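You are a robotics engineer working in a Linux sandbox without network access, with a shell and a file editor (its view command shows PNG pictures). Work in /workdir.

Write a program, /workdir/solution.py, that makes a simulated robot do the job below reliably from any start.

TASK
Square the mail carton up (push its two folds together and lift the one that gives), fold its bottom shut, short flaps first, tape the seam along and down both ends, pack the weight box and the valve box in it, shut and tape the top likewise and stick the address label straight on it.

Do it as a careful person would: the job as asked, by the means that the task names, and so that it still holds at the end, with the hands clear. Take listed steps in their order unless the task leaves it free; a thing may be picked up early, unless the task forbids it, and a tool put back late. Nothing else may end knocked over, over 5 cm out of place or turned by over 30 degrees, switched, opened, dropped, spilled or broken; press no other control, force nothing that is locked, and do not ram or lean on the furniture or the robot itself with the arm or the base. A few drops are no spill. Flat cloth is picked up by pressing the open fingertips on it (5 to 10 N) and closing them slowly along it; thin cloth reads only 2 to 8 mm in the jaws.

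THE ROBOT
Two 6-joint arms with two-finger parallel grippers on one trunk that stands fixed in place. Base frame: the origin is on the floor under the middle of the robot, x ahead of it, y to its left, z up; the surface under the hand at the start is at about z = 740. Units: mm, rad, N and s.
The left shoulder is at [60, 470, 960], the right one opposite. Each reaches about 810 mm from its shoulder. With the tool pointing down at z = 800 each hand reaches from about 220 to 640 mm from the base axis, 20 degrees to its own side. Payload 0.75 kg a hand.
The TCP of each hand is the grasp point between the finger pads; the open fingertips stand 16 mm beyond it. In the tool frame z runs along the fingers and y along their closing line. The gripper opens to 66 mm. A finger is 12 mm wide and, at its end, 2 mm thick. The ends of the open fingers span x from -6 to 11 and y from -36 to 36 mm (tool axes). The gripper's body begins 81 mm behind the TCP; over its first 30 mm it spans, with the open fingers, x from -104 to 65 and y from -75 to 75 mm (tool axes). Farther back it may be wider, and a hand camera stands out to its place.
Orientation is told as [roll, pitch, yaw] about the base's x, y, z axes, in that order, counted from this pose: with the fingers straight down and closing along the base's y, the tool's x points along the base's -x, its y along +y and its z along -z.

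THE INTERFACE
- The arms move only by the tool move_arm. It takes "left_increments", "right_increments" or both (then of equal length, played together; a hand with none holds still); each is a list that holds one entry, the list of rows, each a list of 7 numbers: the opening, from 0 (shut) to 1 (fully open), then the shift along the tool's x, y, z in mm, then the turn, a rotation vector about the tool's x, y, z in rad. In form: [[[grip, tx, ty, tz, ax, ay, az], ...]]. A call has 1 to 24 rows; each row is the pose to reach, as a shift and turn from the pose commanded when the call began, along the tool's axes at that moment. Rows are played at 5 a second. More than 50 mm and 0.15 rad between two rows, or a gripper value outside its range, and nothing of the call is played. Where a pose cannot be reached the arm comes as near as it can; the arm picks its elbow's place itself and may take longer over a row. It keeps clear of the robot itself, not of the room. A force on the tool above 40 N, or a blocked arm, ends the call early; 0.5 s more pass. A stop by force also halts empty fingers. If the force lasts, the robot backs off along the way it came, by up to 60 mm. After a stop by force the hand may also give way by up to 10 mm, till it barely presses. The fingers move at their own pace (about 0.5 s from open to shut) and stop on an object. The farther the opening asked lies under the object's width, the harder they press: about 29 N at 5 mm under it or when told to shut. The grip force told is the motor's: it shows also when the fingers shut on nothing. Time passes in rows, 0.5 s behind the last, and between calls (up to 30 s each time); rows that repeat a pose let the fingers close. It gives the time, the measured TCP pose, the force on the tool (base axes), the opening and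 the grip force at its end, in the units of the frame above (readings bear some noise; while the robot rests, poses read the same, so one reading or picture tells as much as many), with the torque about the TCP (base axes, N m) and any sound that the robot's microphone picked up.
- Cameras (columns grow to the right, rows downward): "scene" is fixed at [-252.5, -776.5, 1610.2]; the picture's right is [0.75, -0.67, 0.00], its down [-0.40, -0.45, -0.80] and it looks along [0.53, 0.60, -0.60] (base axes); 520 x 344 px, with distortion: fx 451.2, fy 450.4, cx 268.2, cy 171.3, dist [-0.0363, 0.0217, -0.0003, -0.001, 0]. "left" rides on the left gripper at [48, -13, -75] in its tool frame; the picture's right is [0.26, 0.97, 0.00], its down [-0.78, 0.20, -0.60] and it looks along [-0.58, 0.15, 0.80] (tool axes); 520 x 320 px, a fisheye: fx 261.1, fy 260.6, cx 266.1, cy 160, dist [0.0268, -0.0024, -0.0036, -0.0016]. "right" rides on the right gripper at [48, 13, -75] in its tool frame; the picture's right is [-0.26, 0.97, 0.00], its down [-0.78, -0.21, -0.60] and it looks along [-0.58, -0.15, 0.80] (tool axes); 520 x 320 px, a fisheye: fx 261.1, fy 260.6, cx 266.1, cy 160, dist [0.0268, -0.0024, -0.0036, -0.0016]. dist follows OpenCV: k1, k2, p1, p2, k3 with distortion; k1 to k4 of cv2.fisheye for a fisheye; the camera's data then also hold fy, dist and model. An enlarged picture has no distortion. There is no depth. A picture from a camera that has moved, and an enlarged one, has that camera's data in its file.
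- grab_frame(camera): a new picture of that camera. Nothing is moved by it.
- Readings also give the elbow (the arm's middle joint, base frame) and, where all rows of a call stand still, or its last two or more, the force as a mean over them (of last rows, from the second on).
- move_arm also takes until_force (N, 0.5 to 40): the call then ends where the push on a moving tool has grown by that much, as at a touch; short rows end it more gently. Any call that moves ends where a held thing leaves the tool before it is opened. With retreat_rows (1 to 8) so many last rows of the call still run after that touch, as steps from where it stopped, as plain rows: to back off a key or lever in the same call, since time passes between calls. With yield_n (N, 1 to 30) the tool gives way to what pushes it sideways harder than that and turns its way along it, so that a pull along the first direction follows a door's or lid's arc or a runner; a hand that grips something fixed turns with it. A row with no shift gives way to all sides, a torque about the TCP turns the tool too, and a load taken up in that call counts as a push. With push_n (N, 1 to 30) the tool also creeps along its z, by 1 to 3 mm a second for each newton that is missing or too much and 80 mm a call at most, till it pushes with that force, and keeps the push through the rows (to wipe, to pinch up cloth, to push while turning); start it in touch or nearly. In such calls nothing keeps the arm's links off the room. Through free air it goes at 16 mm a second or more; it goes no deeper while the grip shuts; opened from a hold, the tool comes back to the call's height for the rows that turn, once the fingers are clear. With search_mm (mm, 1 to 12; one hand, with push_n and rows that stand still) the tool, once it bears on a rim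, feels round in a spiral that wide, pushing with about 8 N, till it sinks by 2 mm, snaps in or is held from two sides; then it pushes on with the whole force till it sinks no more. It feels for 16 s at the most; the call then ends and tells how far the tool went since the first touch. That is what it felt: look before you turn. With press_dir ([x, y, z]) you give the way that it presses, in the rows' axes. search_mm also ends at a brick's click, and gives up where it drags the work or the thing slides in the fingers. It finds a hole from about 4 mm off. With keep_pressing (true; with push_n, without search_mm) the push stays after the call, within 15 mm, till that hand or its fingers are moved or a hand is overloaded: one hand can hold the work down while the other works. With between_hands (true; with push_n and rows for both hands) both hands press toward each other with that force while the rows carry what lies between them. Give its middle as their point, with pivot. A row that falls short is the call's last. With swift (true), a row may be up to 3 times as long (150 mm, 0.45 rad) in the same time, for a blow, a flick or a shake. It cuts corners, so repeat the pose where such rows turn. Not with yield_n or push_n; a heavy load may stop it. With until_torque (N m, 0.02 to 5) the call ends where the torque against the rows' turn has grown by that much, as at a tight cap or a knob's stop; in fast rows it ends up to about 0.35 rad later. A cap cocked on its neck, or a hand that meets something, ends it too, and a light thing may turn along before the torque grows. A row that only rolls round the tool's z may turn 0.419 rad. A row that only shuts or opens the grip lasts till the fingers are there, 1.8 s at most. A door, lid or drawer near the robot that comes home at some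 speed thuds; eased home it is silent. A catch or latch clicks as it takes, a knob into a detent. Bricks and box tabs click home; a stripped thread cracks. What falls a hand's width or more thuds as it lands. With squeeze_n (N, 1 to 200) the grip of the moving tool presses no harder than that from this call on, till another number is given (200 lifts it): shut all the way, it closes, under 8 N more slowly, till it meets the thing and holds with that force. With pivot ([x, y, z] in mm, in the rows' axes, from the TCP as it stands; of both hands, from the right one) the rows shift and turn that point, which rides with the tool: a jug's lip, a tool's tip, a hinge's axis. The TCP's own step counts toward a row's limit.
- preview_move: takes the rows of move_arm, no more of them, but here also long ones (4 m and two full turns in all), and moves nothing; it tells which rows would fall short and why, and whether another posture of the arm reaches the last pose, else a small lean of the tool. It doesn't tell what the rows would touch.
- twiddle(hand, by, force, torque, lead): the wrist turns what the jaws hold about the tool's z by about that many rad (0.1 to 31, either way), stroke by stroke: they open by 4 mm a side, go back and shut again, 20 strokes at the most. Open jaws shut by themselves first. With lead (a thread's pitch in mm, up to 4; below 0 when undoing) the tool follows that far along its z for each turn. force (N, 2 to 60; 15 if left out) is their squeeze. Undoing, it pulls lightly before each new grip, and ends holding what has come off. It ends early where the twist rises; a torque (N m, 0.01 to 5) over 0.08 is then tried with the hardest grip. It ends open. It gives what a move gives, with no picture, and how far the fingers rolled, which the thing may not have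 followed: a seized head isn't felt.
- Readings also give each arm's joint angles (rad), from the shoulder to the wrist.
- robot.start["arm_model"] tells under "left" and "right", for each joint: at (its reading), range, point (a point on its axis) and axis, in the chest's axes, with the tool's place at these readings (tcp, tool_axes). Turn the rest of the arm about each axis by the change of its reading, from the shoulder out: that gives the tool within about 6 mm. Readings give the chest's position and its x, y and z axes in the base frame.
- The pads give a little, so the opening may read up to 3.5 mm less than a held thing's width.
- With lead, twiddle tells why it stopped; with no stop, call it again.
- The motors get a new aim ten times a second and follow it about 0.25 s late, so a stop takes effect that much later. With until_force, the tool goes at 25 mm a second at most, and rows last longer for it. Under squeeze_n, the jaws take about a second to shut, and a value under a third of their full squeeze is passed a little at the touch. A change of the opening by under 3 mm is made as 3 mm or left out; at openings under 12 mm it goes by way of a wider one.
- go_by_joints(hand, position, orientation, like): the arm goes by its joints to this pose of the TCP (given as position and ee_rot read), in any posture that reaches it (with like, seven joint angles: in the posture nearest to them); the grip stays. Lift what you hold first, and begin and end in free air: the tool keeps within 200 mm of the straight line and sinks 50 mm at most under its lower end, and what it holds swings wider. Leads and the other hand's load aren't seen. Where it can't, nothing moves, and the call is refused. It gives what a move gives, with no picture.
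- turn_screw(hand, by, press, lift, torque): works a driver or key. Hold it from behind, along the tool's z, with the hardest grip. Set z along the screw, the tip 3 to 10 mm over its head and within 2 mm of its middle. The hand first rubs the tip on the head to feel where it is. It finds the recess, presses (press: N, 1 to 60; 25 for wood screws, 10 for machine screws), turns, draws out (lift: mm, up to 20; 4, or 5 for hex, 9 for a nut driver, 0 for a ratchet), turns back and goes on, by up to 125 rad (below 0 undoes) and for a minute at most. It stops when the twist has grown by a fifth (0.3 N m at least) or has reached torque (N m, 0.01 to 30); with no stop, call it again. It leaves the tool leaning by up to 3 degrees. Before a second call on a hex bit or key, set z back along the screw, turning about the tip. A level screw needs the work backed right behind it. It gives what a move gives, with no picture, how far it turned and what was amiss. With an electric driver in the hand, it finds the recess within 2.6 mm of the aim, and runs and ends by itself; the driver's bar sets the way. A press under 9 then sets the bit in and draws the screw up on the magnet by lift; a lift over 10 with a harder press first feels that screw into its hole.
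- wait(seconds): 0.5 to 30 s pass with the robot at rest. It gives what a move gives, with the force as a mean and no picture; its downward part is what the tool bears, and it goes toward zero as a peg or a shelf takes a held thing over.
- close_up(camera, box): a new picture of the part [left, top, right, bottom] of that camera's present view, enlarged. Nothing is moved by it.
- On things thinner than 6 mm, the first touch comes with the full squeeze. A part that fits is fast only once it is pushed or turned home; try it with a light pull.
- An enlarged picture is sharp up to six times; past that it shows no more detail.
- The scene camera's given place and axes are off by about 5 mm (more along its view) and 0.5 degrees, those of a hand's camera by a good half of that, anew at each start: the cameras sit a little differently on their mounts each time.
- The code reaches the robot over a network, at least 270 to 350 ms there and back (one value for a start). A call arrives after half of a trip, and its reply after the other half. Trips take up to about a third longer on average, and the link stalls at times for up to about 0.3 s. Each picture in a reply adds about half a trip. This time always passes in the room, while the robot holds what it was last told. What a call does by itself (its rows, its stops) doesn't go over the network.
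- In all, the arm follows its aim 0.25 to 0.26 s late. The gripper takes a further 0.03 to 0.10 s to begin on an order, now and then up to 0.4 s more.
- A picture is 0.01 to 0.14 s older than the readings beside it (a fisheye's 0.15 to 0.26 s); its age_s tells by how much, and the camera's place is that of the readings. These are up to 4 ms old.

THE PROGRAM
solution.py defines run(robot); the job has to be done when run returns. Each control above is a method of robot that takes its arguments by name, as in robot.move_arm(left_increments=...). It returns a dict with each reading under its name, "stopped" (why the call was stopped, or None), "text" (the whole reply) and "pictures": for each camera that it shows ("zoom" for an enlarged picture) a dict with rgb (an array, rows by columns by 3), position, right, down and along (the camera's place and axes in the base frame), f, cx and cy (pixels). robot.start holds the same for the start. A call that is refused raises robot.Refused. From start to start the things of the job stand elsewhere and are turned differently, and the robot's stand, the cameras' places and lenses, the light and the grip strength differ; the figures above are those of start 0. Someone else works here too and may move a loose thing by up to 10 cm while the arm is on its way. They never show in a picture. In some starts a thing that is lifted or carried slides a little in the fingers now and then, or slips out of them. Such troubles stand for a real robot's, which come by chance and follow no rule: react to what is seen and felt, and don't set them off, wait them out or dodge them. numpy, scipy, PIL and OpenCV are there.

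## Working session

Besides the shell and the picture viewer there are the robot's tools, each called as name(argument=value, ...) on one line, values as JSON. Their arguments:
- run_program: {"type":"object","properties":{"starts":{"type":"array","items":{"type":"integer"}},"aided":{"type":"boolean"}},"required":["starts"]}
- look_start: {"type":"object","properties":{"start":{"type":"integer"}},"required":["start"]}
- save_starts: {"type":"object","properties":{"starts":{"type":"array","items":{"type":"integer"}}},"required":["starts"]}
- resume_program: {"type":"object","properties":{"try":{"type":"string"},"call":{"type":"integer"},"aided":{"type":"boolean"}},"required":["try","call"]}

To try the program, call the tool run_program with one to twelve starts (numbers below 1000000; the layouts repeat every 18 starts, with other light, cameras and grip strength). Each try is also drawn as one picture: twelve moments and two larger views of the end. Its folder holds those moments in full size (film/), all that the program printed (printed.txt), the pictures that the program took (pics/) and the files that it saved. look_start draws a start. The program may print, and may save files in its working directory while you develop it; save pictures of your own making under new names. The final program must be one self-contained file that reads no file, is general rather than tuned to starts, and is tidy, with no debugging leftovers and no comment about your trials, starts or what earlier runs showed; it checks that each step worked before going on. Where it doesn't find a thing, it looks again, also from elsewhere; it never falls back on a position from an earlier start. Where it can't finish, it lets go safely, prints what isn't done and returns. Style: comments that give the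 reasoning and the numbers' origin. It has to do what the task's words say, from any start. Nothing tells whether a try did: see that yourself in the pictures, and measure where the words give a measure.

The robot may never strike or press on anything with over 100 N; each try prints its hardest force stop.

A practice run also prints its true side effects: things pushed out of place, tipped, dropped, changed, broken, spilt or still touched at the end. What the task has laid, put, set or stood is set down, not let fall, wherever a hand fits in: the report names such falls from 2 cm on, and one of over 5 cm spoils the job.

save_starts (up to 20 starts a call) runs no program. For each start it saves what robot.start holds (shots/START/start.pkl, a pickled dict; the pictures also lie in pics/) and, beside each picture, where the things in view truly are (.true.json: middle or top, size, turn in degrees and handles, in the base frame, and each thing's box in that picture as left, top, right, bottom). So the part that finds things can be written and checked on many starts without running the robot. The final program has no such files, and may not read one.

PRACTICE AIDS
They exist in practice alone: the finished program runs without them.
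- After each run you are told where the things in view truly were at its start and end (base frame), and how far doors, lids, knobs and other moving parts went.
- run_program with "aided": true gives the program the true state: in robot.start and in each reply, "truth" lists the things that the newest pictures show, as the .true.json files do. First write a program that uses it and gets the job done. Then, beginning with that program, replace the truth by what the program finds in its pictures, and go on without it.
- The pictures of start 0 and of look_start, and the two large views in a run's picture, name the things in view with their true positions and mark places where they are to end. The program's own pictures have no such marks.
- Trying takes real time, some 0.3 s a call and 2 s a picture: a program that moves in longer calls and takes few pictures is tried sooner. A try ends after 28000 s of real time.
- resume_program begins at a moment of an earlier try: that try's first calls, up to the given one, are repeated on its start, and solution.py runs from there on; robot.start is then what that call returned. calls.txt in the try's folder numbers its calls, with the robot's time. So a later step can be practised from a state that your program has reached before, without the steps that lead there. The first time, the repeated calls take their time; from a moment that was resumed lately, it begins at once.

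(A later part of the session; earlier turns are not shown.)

```bash
cd /workdir && wc -l src/*.py
```

```text
   352 src/1_core.py
   300 src/2_see.py
   141 src/3_things.py
   391 src/4_paths.py
   164 src/5_plan.py
   192 src/6_look.py
   621 src/7_job.py
    82 src/dev.py
     1 src/exp.py
    52 src/hook.py
  2296 total
```

```bash
cd /workdir && cat src/7_job.py | head -420
```

```text
# ---------------------------------------------------------------------------- the job

# Only along a narrow band does the left arm reach the flaps and the right one the far end wall.
BAND = vec(405, -205, np.radians(27))
STATIONS = [vec(x, y, np.radians(yaw)) for x, y, yaw in product(range(370, 451, 10), range(-235, -140, 7),
                                                                range(16, 35, 3))]
LABEL_PLACES = (-42, 42)      # the middles of the two flaps, across the carton
TRIES = 5         # of each step
SQUEEZE = 14      # N on a box, which is light card


def apart(a, b):
    return np.linalg.norm(a[:2] - b[:2]) + 200 * abs(a[2] - b[2])


def only(path, *legs):
    return {leg: path[leg] for leg in legs}


class Job(Looker):
    def __init__(self, robot):
        super().__init__(robot)
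        self.home = None          # the tape gun's own place
        self.laid = None          # where it was last seen or laid down, unless it has slipped since
        self.packed = []
        self.skew = 0             # how far the left hand is turned on the label

    def follow(self, path, *legs, **options):
        for leg in legs:
            self.move(path[leg], **options)

    def arrived(self, within, what, *names):
        for name in names or SIDE:
            check(np.linalg.norm(self.arms[name].p - self.arms[name].aim.p) < within, what)

    def rest(self, *names):
        for name in names or SIDE:
            self.travel(name, REST[name], 0 if name in self.loads else 1)

    def close_in(self, name, plan, *hands):
        """Takes hands to the 'near' leg of the path plan(x), and gives that path as seen from there."""
        path = plan(self.x[name])
        self.approach(path)
        self.glance(name, *hands)
        self.follow(path, 'near')
        self.settle(*hands)
        path = plan(self.glance(name, *hands))
        self.mark(*hands)
        return path

    def let_go(self, name):
        del self.loads[name]
        self.arms[name].tip = TIP

    def lies_free(self, body, *but):
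        """The room round a thing put down as `body`; it may not reach over the table's edge."""
        points = cloud(body)
        return min(self.clearance(points, self.obstacles(*but)), on_plan(self.table, points).min() + AMPLE)

    # ------------------------------------------------------------------------ the boxes

    def take_box(self, name, hand_name, plan):
        """Takes a box by the first legs of the path plan(x), and gives that path."""
        arm, path = self.arms[hand_name], self.close_in(name, plan, hand_name)
        self.follow(path, 'near', 'grip', step=6)
        self.arrived(9, f'a finger landed on the {name}', hand_name)
        self.move({hand_name: arm.aim._replace(grip=0)}, hold=6, squeeze_n=SQUEEZE)
        self.loads[hand_name] = Load(name, (cloud(self.things.pop(name)) - arm.p) @ arm.R, arm.aim)
        self.follow(path, 'lift', step=6)
        self.holds(name, hand_name)
        return path

    def holds(self, name, hand_name):
        check(-7 < self.arms[hand_name].gap - BOXES[name][1][1] < 6, f'the {name} is not in the hand')

    def set_down(self, name, hand_name, path):
        self.holds(name, hand_name)
        self.follow(path, 'down', step=4)
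        self.trail = {}
        self.let_go(hand_name)
        self.move({hand_name: self.arms[hand_name].aim._replace(grip=1)}, hold=2)
        self.follow(path, 'off')

    def route(self, name, places, cost):
        """The best way for the left hand to take a box to one of the places: plan(x), goal and room."""
        x, obstacles = self.x[name], self.obstacles(name)
        costs = {tuple(p): cost(p) for p in places if self.lies_free(box(name, p), name) > 12}
        goals = [vec(*p) for p in sorted(costs, key=costs.get)[:24]]

        def way(grasp, floor=-np.inf):
            room = self.judge([only(carrying(name, x, x, grasp), 'above', 'grip')], obstacles, floor)
            aim = box_aim(name, x, grasp._replace(lean=0), TABLE, 0)
            load = (cloud(box(name, x)) - aim.p) @ aim.R
            # A box that is held off its middle hangs down, so it can only be drawn along the table.
            ways = product(goals, (0, -40, 50, 100, 150), (10, 55, 100) if abs(grasp.shift) < 20 else (10,))
            return best(ways, lambda w, low: self.judge([carrying(name, x, w[0], grasp, *w[1:])], obstacles, low, load),
                        lambda w: costs[tuple(w[0])] + abs(w[1]) / 60 + w[2] / 12, floor, min(room, 12))

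        grasps = [Grasp(*g) for g in product((0, 15, -15, 30, -30, 45, -45), (0.15, 0.4, -0.15, -0.4), (0, np.pi),
                                             (0, 0.25, -0.25, 0.45, -0.45))]
        grasp, room = best(grasps, lambda grasp, floor: way(grasp, floor)[1],
                           lambda g: 0.1 * abs(g.shift) + 5 * abs(g.pitch - 0.15) + 16 * abs(g.lean), ample=12)
        goal, back, up = way(grasp)[0]
        return partial(carrying, name, goal=goal, grasp=grasp, back=back, up=up), goal, room

    def carry(self, name, plan, goal, room):
        check(room > -9, f'there is no way to take the {name}')
        path = self.take_box(name, 'left', plan)
        self.follow(path, 'carry', step=14, twist=0.08)
        self.set_down(name, 'left', path)
        self.place(name, goal)

    def clear_boxes(self):
        """The boxes lie where the left hand has to work, so they are put beyond the feeder."""
        left = max(self.x['label'][1] + 110, 200)
        places = [vec(x, left + y, yaw) for x, y, yaw in product((270, 300, 365, 430, 490), range(20, 250, 45),
                                                                 (0, np.pi / 2))]

        def cost(name, p):
            """The first box goes farthest, which leaves the way open for the second."""
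            body = box(name, p)
            tight = max(AMPLE - self.lies_free(body, name), 55 - distance(cloud(body), self.obstacles(name)), 0)
            return (abs(p[0] - 340) + p[1] * (3 - 2 * len(waiting))) / 40 + tight / 3

        while waiting := [name for name in BOXES if self.x[name][1] < left]:
            for name in waiting if self.tries else ():
                self.look(name, 'left')
            routes = {name: self.route(name, places, partial(cost, name)) for name in waiting}
            name = max(waiting, key=lambda name: min(routes[name][2], 8) - self.x[name][0] / 100)
            self.carry(name, *routes[name])

    def pack(self, name):
        if not (self.tries and self.lies_inside(name)):
            self.put_inside(name)
            check(self.lies_inside(name), f'the {name} is not in the carton')
        self.things.pop(name, None)
        self.packed.append(name)

    def put_inside(self, name):
        """The left hand cannot reach down into the carton, so it hands each box on by way of the table."""
        carton = Place(self.x['carton'], UPRIGHT)
        base = TABLE + CARD + sum(BOXES[other][1][2] for other in self.packed)

        def plan(x):
            return packing(name, x, carton, base)

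        def room(x, floor=-np.inf):
            return self.judge([only(plan(x), 'above', 'grip', 'lift')], self.obstacles(name), floor)

        self.rest('right')
        if room(self.look(name, 'left')) < 8:
            places = [vec(x, y, yaw) for x, y, yaw in product(range(270, 400, 15), range(0, 100, 15), (0, 0.5, 1))]
            self.carry(name, *self.route(name, places, lambda p: -min(room(p, 0), self.lies_free(box(name, p), name))))
        self.rest('left')
        carton = Place(self.look('carton', 'right', stay=('left',)), UPRIGHT)
        path = self.take_box(name, 'right', plan)
        self.follow(path, 'carry')
        self.holds(name, 'right')
        self.settle('right')
        self.glance('carton', *SIDE)
        self.follow(path, 'lower', step=12)
        self.settle('right')
        self.set_down(name, 'right', path)

    # ------------------------------------------------------------------------ moving the carton

    def work(self, stage, x):
        """The paths that a stage of the job takes with the carton at x."""
        carton = Place(x, UPRIGHT if 'top' in stage else BOTTOM_UP)
        hold = turning(x, x, (int('top' in stage),) * 2)
        if 'short' in stage:
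            return [hold, folding_short(carton)] + [spreading(carton)] * ('top' in stage)
        if 'seal' in stage:
            return [hold, taping(carton, GUN_HELD, 6), folding_long(carton, -30 if 'top' in stage else -3)]
        return [hold]

    def station(self, stage, getting_there, obstacles):
        """Where the stage has the most room."""
        def room(x, floor):
            ends = np.array([Place(x, 0).at(0, y, 0) for y in (-LONG, LONG)])
            value = min(AMPLE, on_plan(self.table, ends).min() - 10)
            return min(value, self.judge(self.work(stage, x) + [getting_there(x)], obstacles, floor)
                       if value > floor else value)

        return best(STATIONS, room, lambda x: apart(x, BAND) / 30)

    def handle(self, plan, goal, height):
        """Moves the carton between both hands along the path plan(x), to stand at the goal."""
        x = self.x['carton']
        path = plan(x)
        room = self.room_for([path], solid(standing(np.r_[goal, np.zeros(4)], height), goal[2]))
        if room(self.things['tape gun'], -np.inf) < min(6, self.judge([path], None)):
            self.take_gun()
            self.lay_gun(self.gun_place(room))
        path = self.close_in('carton', plan, *SIDE)
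        self.follow(path, 'near', 'press', step=5)
        for leg, step in (('lift', 8), ('turn', 16), ('down', 6)):
            span = np.linalg.norm(self.left.point() - self.right.point())
            check(-9 < span - 2 * END < 20, 'the carton is not between the hands')
            self.follow(path, leg, step=step)
        self.trail = {}
        folds = x[4:] if height == self.height else np.zeros(3)
        self.height = height
        self.place('carton', np.r_[goal, 0, folds])
        self.follow(path, 'off', step=10)

    def bring(self, stage):
        """Looks at the carton and, if the stage is short of room there, shifts it to a better place."""
        x, obstacles = self.look('carton', *SIDE), self.obstacles('carton', 'tape gun')
        room = self.judge(self.work(stage, x), obstacles)
        if room < 10:
            turned = (int(self.height == UPRIGHT),) * 2
            goal, better = self.station(stage, lambda goal: only(turning(x, goal, turned), 'turn'), obstacles)
            if better > room + 4:
                self.handle(lambda x: turning(x, goal, turned), goal, self.height)
                x = self.look('carton', *SIDE)
        return Place(x, self.height)

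    def squaring_room(self, x, shift, lean, obstacles, floor):
        """The room to square the carton up at x and to take it between the hands afterwards."""
        after = vec(*Place(x, 0).at(0, -shift, 0)[:2], x[2], np.pi / 2)
        paths = [squaring(x, shift, lean), only(standing_up(after, after), 'above', 'near', 'lift')]
        room = min(self.clearance(cloud(solid(lying(pose), x[2])), obstacles) for pose in (x, after))
        return min(room, self.judge(paths, obstacles, floor)) if room > floor else room

    def lay_out(self):
        """Drags the flat carton, if need be, to where both hands have room at its folds."""
        x = self.look('carton', *SIDE) if self.tries else self.x['carton']
        if x[3] > 0.7:            # too far open to be pressed flat
            return
        fixed, bulk = self.obstacles('carton', 'tape gun'), self.things['tape gun']

        def room(option, floor, obstacles=fixed):
            goal, shift, lean, near = option
            ends = np.array([Place(goal, 0).at(0, y, 0) for y in (140, -310)])
            value = min(on_plan(self.table, ends).min() - 30, self.squaring_room(goal, shift, lean, obstacles, floor))
            if goal is not x and value > floor:
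                passing = self.clearance(cloud(solid(flat((x + goal) / 2), (x + goal)[2] / 2)), obstacles)
                value = min(value, passing + 6, self.judge([dragging(x, goal, near)], obstacles, floor - 10) + 10)
            if obstacles is fixed and value > max(floor, 10):     # the gun can be set aside, at a price
                value = min(value, max(10, room(option, 10, bulk)))
            return value

        goals = [vec(*p, x[3]) for p in product(range(350, 460, 25), range(-200, 0, 22), np.arange(-1, 4) * 0.12)]
        options = [*product([x], (20, 60, 100), (0.3, 0.4), [0]), *product(goals, (20, 60), (0.3, 0.4), (0, 70, 105))]
        option, free = best(options, room, lambda o: (o[0] is not x) * 5 + o[3] / 100 + 20 * o[2] + apart(o[0], x) / 60)
        goal, shift, lean, near = option
        if room(option, 0, bulk) < min(8, free - 2):
            self.take_gun()
            self.lay_gun(self.gun_place(lambda bulk, floor: room(option, floor, bulk)))
        if goal is not x:
            path = self.close_in('carton', lambda x: dragging(x, goal, near), *SIDE)
            self.trail = {}
            self.follow(path, 'near', 'press', 'drag', step=8, twist=0.03)
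            self.place('carton', goal)
            self.follow(path, 'off')
            x = self.look('carton', *SIDE)
            check(self.squaring_room(x, shift, lean, self.obstacles('carton'), 0) > 3, 'the carton did not slide along')

    def span_error(self, angle):
        """How much farther apart the fingertips are than the folds of a carton opened by that angle."""
        tips = [self.arms[name].point(FOLD_TIPS[name]) for name in SIDE]
        return np.linalg.norm(tips[0] - tips[1]) - np.hypot(237 + 167 * np.cos(angle), 167 * np.sin(angle))

    def square_up(self):
        if self.tries:
            self.lay_out()
        x, obstacles = self.x['carton'], self.obstacles('carton')
        if x[3] > 1.48:
            return
        option = best(product(range(0, 121, 20), (0.3, 0.4, 0.5)),
                      lambda o, floor: self.squaring_room(x, *o, obstacles, floor),
                      lambda o: abs(o[0] - 20) / 40 + 20 * o[1])[0]
        self.follow(self.close_in('carton', lambda x: squaring(x, *option), *SIDE), 'near', 'back up', step=4)
        x = self.x['carton']
        # The fold is only 7 mm high. Where the right fingertip passes over it, it tries again lower.
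        for lower in np.arange(0, 7, 2) + (0, -2, 1, -3, 2)[self.tries]:
            path = squaring(x, *option, lower)
            self.follow(path, 'low', step=5)
            self.settle('right', within=1)
            self.follow(path, 'press', step=4)
            if self.span_error(x[3]) > -8:
                break
        for leg, angle in (('lift', 30), ('half', 60), ('open', 90)):
            try:
                self.follow(path, leg, step=7)
            except Trouble:       # the left arm's own friction can add up to a stop, so the leg's end is tried again
                self.move({name: aims[-1] for name, aims in path[leg].items()}, step=4)
            check(abs(self.span_error(max(np.radians(angle), x[3]))) < 8 + angle / 9, 'the fold did not give')
        check(self.right.p[2] > self.right.aim.p[2] + 3, 'the fingertip has slipped off the fold')
        self.trail = {}
        self.place('carton', (*Place(x, 0).at(0, -option[0], 0)[:2], x[2], np.pi / 2))
        self.follow(path, 'pin', step=3)
        self.follow(path, 'leave')
        self.rest('left')
        self.follow(path, 'over', step=10)
        for _ in range(2):        # the creases creep: held this long, they spring back by 44 degrees
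            self.wait(24)
        self.follow(path, 'back', 'off', step=10)
        check(self.look('carton', *SIDE)[3] > 1.45, 'the carton did not stay square')

    def stand_up(self):
        x = self.look('carton', *SIDE) if self.tries else self.x['carton']
        goal = self.station('bottom short', lambda goal: only(standing_up(x, goal), 'turn', 'off'),
                            self.obstacles('carton', 'tape gun'))[0]
        self.handle(lambda x: standing_up(x, goal), goal, BOTTOM_UP)

    def turn_over(self):
        x = self.look('carton', *SIDE)
        goal = self.station('top short', lambda goal: only(turning(x, goal, (0, 1)), 'turn'),
                            self.obstacles('carton', 'tape gun'))[0]
        self.handle(lambda x: turning(x, goal, (0, 1)), goal, UPRIGHT)

    # ------------------------------------------------------------------------ the flaps

    def fold(self, path, what):
        self.approach(path)
        self.glance('carton', *SIDE)
        self.follow(path, 'near')
        self.settle(*SIDE)
        self.mark(*SIDE)
        self.follow(path, 'fold', step=7)
        self.arrived(14, f'the {what} flaps did not fold')
        self.trail = {}

    def fold_short(self, end):
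        path = folding_short(self.bring(end + ' short'))
        self.fold(path, 'short')
        self.wait(12)             # after this long they spring back no less
        self.follow(path, 'back', 'off', step=12)
        self.place('carton', np.r_[self.x['carton'][:4], 1.6, self.x['carton'][5:]])

    def spread(self):
        path = spreading(self.bring('top short'), 45 + 5 * self.tries)
        self.fold(path, 'long')
        self.wait(4)
        self.follow(path, 'off', step=12)
        self.place('carton', np.r_[self.x['carton'][:5], -0.45, -0.45])
        check(self.look('carton', *SIDE)[5:].max() < -0.25, 'the long flaps did not stay open')

    # ------------------------------------------------------------------------ the tape

    def find_gun(self):
        """Looks at the gun. If someone else has moved it, its own place has moved along."""
        x = self.look('tape gun', 'right')
        if self.laid is not None and np.linalg.norm(x[:2] - self.laid[:2]) > 25:
            self.home = self.home + x - self.laid
        self.laid = x
        return x

    def gun_skew(self, x):
        """The least turn of the hand against the gun at x that keeps the wrist off the end of its range."""
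        return best((0, 0.08, -0.08, 0.16, -0.16), lambda skew, floor: self.judge([gun_lifting(x, skew)], None, floor),
                    lambda skew: 40 * abs(skew), ample=10)[0]

    def take_gun(self):
        path = self.close_in('tape gun', partial(gun_lifting, skew=self.gun_skew(self.find_gun())), 'right')
        self.follow(path, 'near', 'grip', step=6)
        self.arrived(9, 'a finger landed on the tape gun', 'right')
        self.move({'right': self.right.aim._replace(grip=0)}, hold=6, squeeze_n=SQUEEZE)
        self.holds_gun()
        del self.things['tape gun']
        self.laid = None
        self.loads['right'] = Load('tape gun', cloud(moved(GUN_BULK, *gun_in_hand(GUN_HELD))), self.right.aim)
        self.follow(path, 'lift', step=8, twist=0.06)
        self.move({'right': self.right.aim}, hold=4, squeeze_n=200)
        self.holds_gun()
        self.trail = {}

    def holds_gun(self):
        check(17 < self.right.gap < 30, 'the tape gun is not in the hand')

    def lay_gun(self, x):
        """Its nose meets the table first, and it pivots back in the jaws as the hand comes upright."""
        x = x + (0, 0, self.gun_skew(x))
        path = gun_lifting(x)
        down = {'down': {'right': path['lift']['right'][::-1] + [path['grip']['right'][0]._replace(grip=0)]}}
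        self.approach(down)
        self.follow(down, 'down', step=8, twist=0.06)
        self.let_go('right')
        self.place('tape gun', x)
        self.laid = x
        self.follow(path, 'grip', hold=3)
        self.follow(path, 'above', step=15)

    def gun_place(self, room_beside):
        """The place nearest to the gun's own that leaves room; room_beside(shape, floor) tells how much."""
        def room(x, floor):
            bulk = gun(x, GUN_BULK)
            value = self.lies_free(bulk, 'tape gun') - 6
            if value > floor:
                value = min(value, self.judge([gun_lifting(x, self.gun_skew(x))], self.obstacles('tape gun'), floor))
            return min(value, room_beside(bulk, floor)) if value > floor else value

        places = [self.home + (x, y, 0) for x, y in product(range(-100, 61, 20), range(-240, 21, 20))]
        return best(places, room, lambda x: np.linalg.norm(x - self.home) / 25)[0]

    def room_for(self, paths, body):
        """How much room a shape leaves for the paths and for a body."""
        return lambda bulk, floor: min(distance(cloud(bulk), body) - 6, self.judge(paths, bulk, floor))

    def gun_held(self):
        """How the gun sits in the jaws, from the red of its handle and hub."""
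        def model(x):
            origin, axes = gun_in_hand(x)
            return [moved(GUN_RED, self.right.point(origin), self.right.R @ axes)]

        views = [self.view(name) for name in SIDE] + [self.close_up(model(GUN_HELD)[0].middle[1], 130)]
        found = fit(views, model, GUN_HELD, vec(0.15, 12, 1, 6))
        check(found.points > 40 and found.wrong < 0.2, 'the tape gun is not to be seen in the hand')
        return found.x

    def tape(self):
        carton, force = Place(self.x['carton'], self.height), 7 + min(self.tries, 1)
        self.approach(taping(carton, GUN_HELD, force), 'right')
        self.settle('right')
        held = self.gun_held()
        origin, axes = gun_in_hand(held)
        self.right.tip = origin + axes @ ROLLER
```

```bash
cd /workdir && sed -n 420,625p src/7_job.py
```

```text
        self.right.tip = origin + axes @ ROLLER
        paths = {tipped: taping(carton, held, force, tipped) for tipped in (0.9, 0.95, 1.0, 1.05)}
        path = paths[best(paths, lambda tipped, floor: self.judge([only(paths[tipped], 'press', 'down')], None, floor),
                          lambda tipped: -20 * tipped, ample=6)[0]]
        self.follow(path, 'near')
        self.settle('right')
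        self.follow(path, 'touch', 'up', 'corner', 'start', step=5)
        self.follow(path, 'pin', step=12)
        self.follow(path, 'along', 'over', 'press', 'down', step=5)
        self.follow(path, 'cut', step=8)
        self.follow(path, 'off')

    def seal(self, end):
        """Folds the long flaps, which the left hand then holds shut, and tapes the seam."""
        carton = self.bring(end + ' seal')
        path = folding_long(carton, min(90, np.degrees(self.x['carton'][5:].min())) - 3)
        self.fold(path, 'long')
        self.follow(path, 'apart', 'span', 'off', step=8)
        self.place('carton', np.r_[self.x['carton'][:4], (np.pi / 2,) * 3])
        self.look('carton', 'right', stay=('left',))
        self.take_gun()
        self.tape()
        later = self.work('top seal', self.x['carton']) if end == 'bottom' else []
        self.lay_gun(self.gun_place(self.room_for(later[:1], self.things['carton'])))
        check(self.tape_lies(), 'the tape did not take all along')

    def return_gun(self):
        if np.linalg.norm(self.x['tape gun'][:2] - self.home[:2]) > 25:
            bulk, x = gun(self.home, GUN_BULK), self.look('carton', *SIDE)
            laying, others = gun_lifting(self.home, self.gun_skew(self.home)), self.obstacles('carton')

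            def room(goal, floor):
                body = solid(self.model('carton')(np.r_[goal, x[3:]]), goal[2])
                value = min(AMPLE, distance(cloud(bulk), body) - 10)
                for path, obstacles in ((laying, body), (turning(x, goal, (1, 1)), others)):
                    value = min(value, self.judge([path], obstacles, floor)) if value > floor else value
                return value

            if room(x[:3], 0) < 5:
                goal = best(STATIONS, room)[0]
                self.handle(lambda x: turning(x, goal, (1, 1)), goal, UPRIGHT)
                self.rest('left')
            self.take_gun()
            self.lay_gun(self.home)
        x = self.find_gun()
        check(np.linalg.norm(x[:2] - self.home[:2]) < 40 and abs(x[2] - self.home[2]) < 0.4, 'the gun is out of place')

    # ------------------------------------------------------------------------ the label

    def label_room(self, carton, across, skew, floor):
        return self.judge([labelling(carton, across, skew)], self.obstacles('carton'), floor)

    def take_label(self, carton):
        """Peels the label off with the hand turned so that it also reaches one of the flaps."""
        self.rest('right')
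        x = self.look('label', 'left')

        def room(option, floor):
            return min(self.judge([peeling(x, option[1])], self.obstacles('label'), floor),
                       self.label_room(carton, *option, floor))

        self.skew = best(product(LABEL_PLACES, np.arange(-6, 7) * 0.1), room, lambda o: 15 * abs(o[1]))[0][1]
        path = peeling(x, self.skew)
        self.approach(path)
        self.glance('label', 'left')
        self.follow(path, 'near', step=15)
        self.settle('left')
        self.follow(path, 'grip', step=5)
        self.move({'left': self.left.aim._replace(grip=0)}, hold=4, squeeze_n=200)
        self.loads['left'] = Load('label', cloud(label_held(vec(self.skew, 0, 0, 0.25, 0.25))), self.left.aim)
        self.follow(path, 'lift', step=8)

    def label_in_hand(self):
        """The hand's skew on the label and its shift along and across it, as the right camera sees them."""
        self.outlook('right', self.left.point(), 260)
        self.glance('carton', 'right')
        views = [self.views[0], self.close_up(self.left.point(), 120)]
        found = max((fit(views, lambda x: [moved(label_held(x), self.left.p, self.left.R)],
                         vec(self.skew + turned, 0, 0, 0.25, 0.25), vec(0.3, 8, 8, 0.25, 0.25))
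                     for turned in (0, -0.4, 0.4)), key=lambda f: f.points)
        if found.points < 50:
            with suppress(Trouble):       # if it is still on the feeder, the pinch has missed
                self.glance('label')
                self.let_go('left')
            raise Trouble('the label is not to be seen in the hand')
        return found.x[:3]

    def stick_label(self):
        carton = Place(self.look('carton', 'right', stay=('left',)), UPRIGHT)
        if 'left' not in self.loads:
            self.take_label(carton)
        across = best(LABEL_PLACES, lambda across, floor: self.label_room(carton, across, self.skew, floor))[0]
        self.approach(labelling(carton, across, self.skew), 'left')
        self.settle('left')
        path = labelling(carton, across, *self.label_in_hand())
        self.follow(path, 'above', 'lay', step=5)
        self.approach(path, 'right')
        self.follow(path, 'press', step=10)
        self.follow(path, 'half', step=6)
        self.follow(path, 'open', hold=2)
        self.let_go('left')
        self.follow(path, 'out', 'dab', step=7)
        self.follow(path, 'off')

    def check_label(self):
        x = self.look('carton', *SIDE)
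        guesses = [vec(*Place(x, 0).at(across, 0, 0)[:2], x[2] + np.pi / 2) for across in LABEL_PLACES]
        found = find(self.views, partial(label, z=UPRIGHT + FACE + 2), guesses, ANYWHERE)
        check(sure(found) and np.linalg.norm(found.x[:2] - x[:2]) < 65, 'the label is not on the carton')
        check(abs(shortest(found.x[2] - guesses[0][2])) < 0.1, 'the label is askew')

    # ------------------------------------------------------------------------ the whole

    def begin(self):
        self.survey()
        self.home = self.laid = self.x['tape gun']

    def steps(self):
        return [('find the things', self.begin),
                ('put the boxes aside', self.clear_boxes),
                ('lay the carton out', self.lay_out),
                ('square the carton up', self.square_up),
                ('stand it on end', self.stand_up),
                ('fold the short bottom flaps', partial(self.fold_short, 'bottom')),
                ('shut and tape the bottom', partial(self.seal, 'bottom')),
                ('turn it upright', self.turn_over),
                ('spread the top flaps', self.spread),
                *[('pack the ' + name, partial(self.pack, name)) for name in BOXES],
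                ('fold the short top flaps', partial(self.fold_short, 'top')),
                ('shut and tape the top', partial(self.seal, 'top')),
                ('stick the label on', self.stick_label),
                ('put the tape gun back', self.return_gun),
                ('see that the label sits straight', self.check_label),
                ('take the hands away', self.rest)]

    def back_out(self, name):
        """Takes a hand back along its fingers, and up, until it is clear."""
        arm = self.arms[name]
        aims = [Aim(arm.p + far * unit(up * UP - arm.R[:, 2]), arm.R, arm.grip)
                for far, up in product((10, 50, 110, 190), (0.4, 1.5))]
        obstacles, load = self.obstacles(), self.loads[name].points if name in self.loads else None
        aim, room = best(aims, lambda aim, floor: self.rehearse(name, [aim], obstacles, load, floor)[0],
                         lambda aim: np.linalg.norm(aim.p - arm.p) / 30)
        self.move({name: aim}, step=12)

    def put_back(self, name):
        """Lays what a hand holds where it was taken from."""
        load = self.loads[name]
        if load.name == 'tape gun':
            return self.lay_gun(self.x['tape gun'])
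        self.travel(name, load.taken._replace(p=load.taken.p + 60 * UP))
        self.move({name: load.taken}, step=5)
        self.let_go(name)
        self.move({name: load.taken._replace(grip=0.4 if load.name == 'label' else 1)}, hold=2)
        self.back_out(name)

    def recover(self, keep):
        """Puts down what is held, except the thing to `keep`, and brings both hands to rest.

        Each part of that is tried even if the one before fails.
        """
        going_on = suppress(Trouble, self.robot.Refused)
        for name, load in list(self.loads.items()):
            arm = self.arms[name]
            if load.name != 'label' and arm.gap < 8:      # it has slipped out and lies below the hand
                self.x[load.name] = np.r_[arm.point(load.points.mean(0))[:2], self.x[load.name][2]]
                self.trail = {}
                self.let_go(name)
        with going_on:
            self.retrace()
        for name in ('right', 'left'):
            if name in self.loads and self.arms[name].grip > 0:
                self.let_go(name)
            with going_on:
                self.back_out(name)
        for name in [name for name, load in self.loads.items() if load.name != keep]:
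            with going_on:
                self.put_back(name)
        for name in set(self.x) - {*self.packed, *(load.name for load in self.loads.values())}:
            self.place(name, self.x[name])
        with going_on:
            self.rest()

    def attempt(self, step):
        """Whether the step succeeded in one of its tries."""
        for self.tries in range(TRIES):
            try:
                step()
                return True
            except (Trouble, self.robot.Refused) as trouble:
                print(f'Trouble: {trouble}.')
                self.recover(keep='label' if self.tries < TRIES - 1 else None)
        return False


def run(robot):
    job = Job(robot)
    steps = job.steps()
    for done, (_, step) in enumerate(steps):
        if not job.attempt(step):
            print('Not done:', ', '.join(name for name, _ in steps[done:]) + '.')
            return
```

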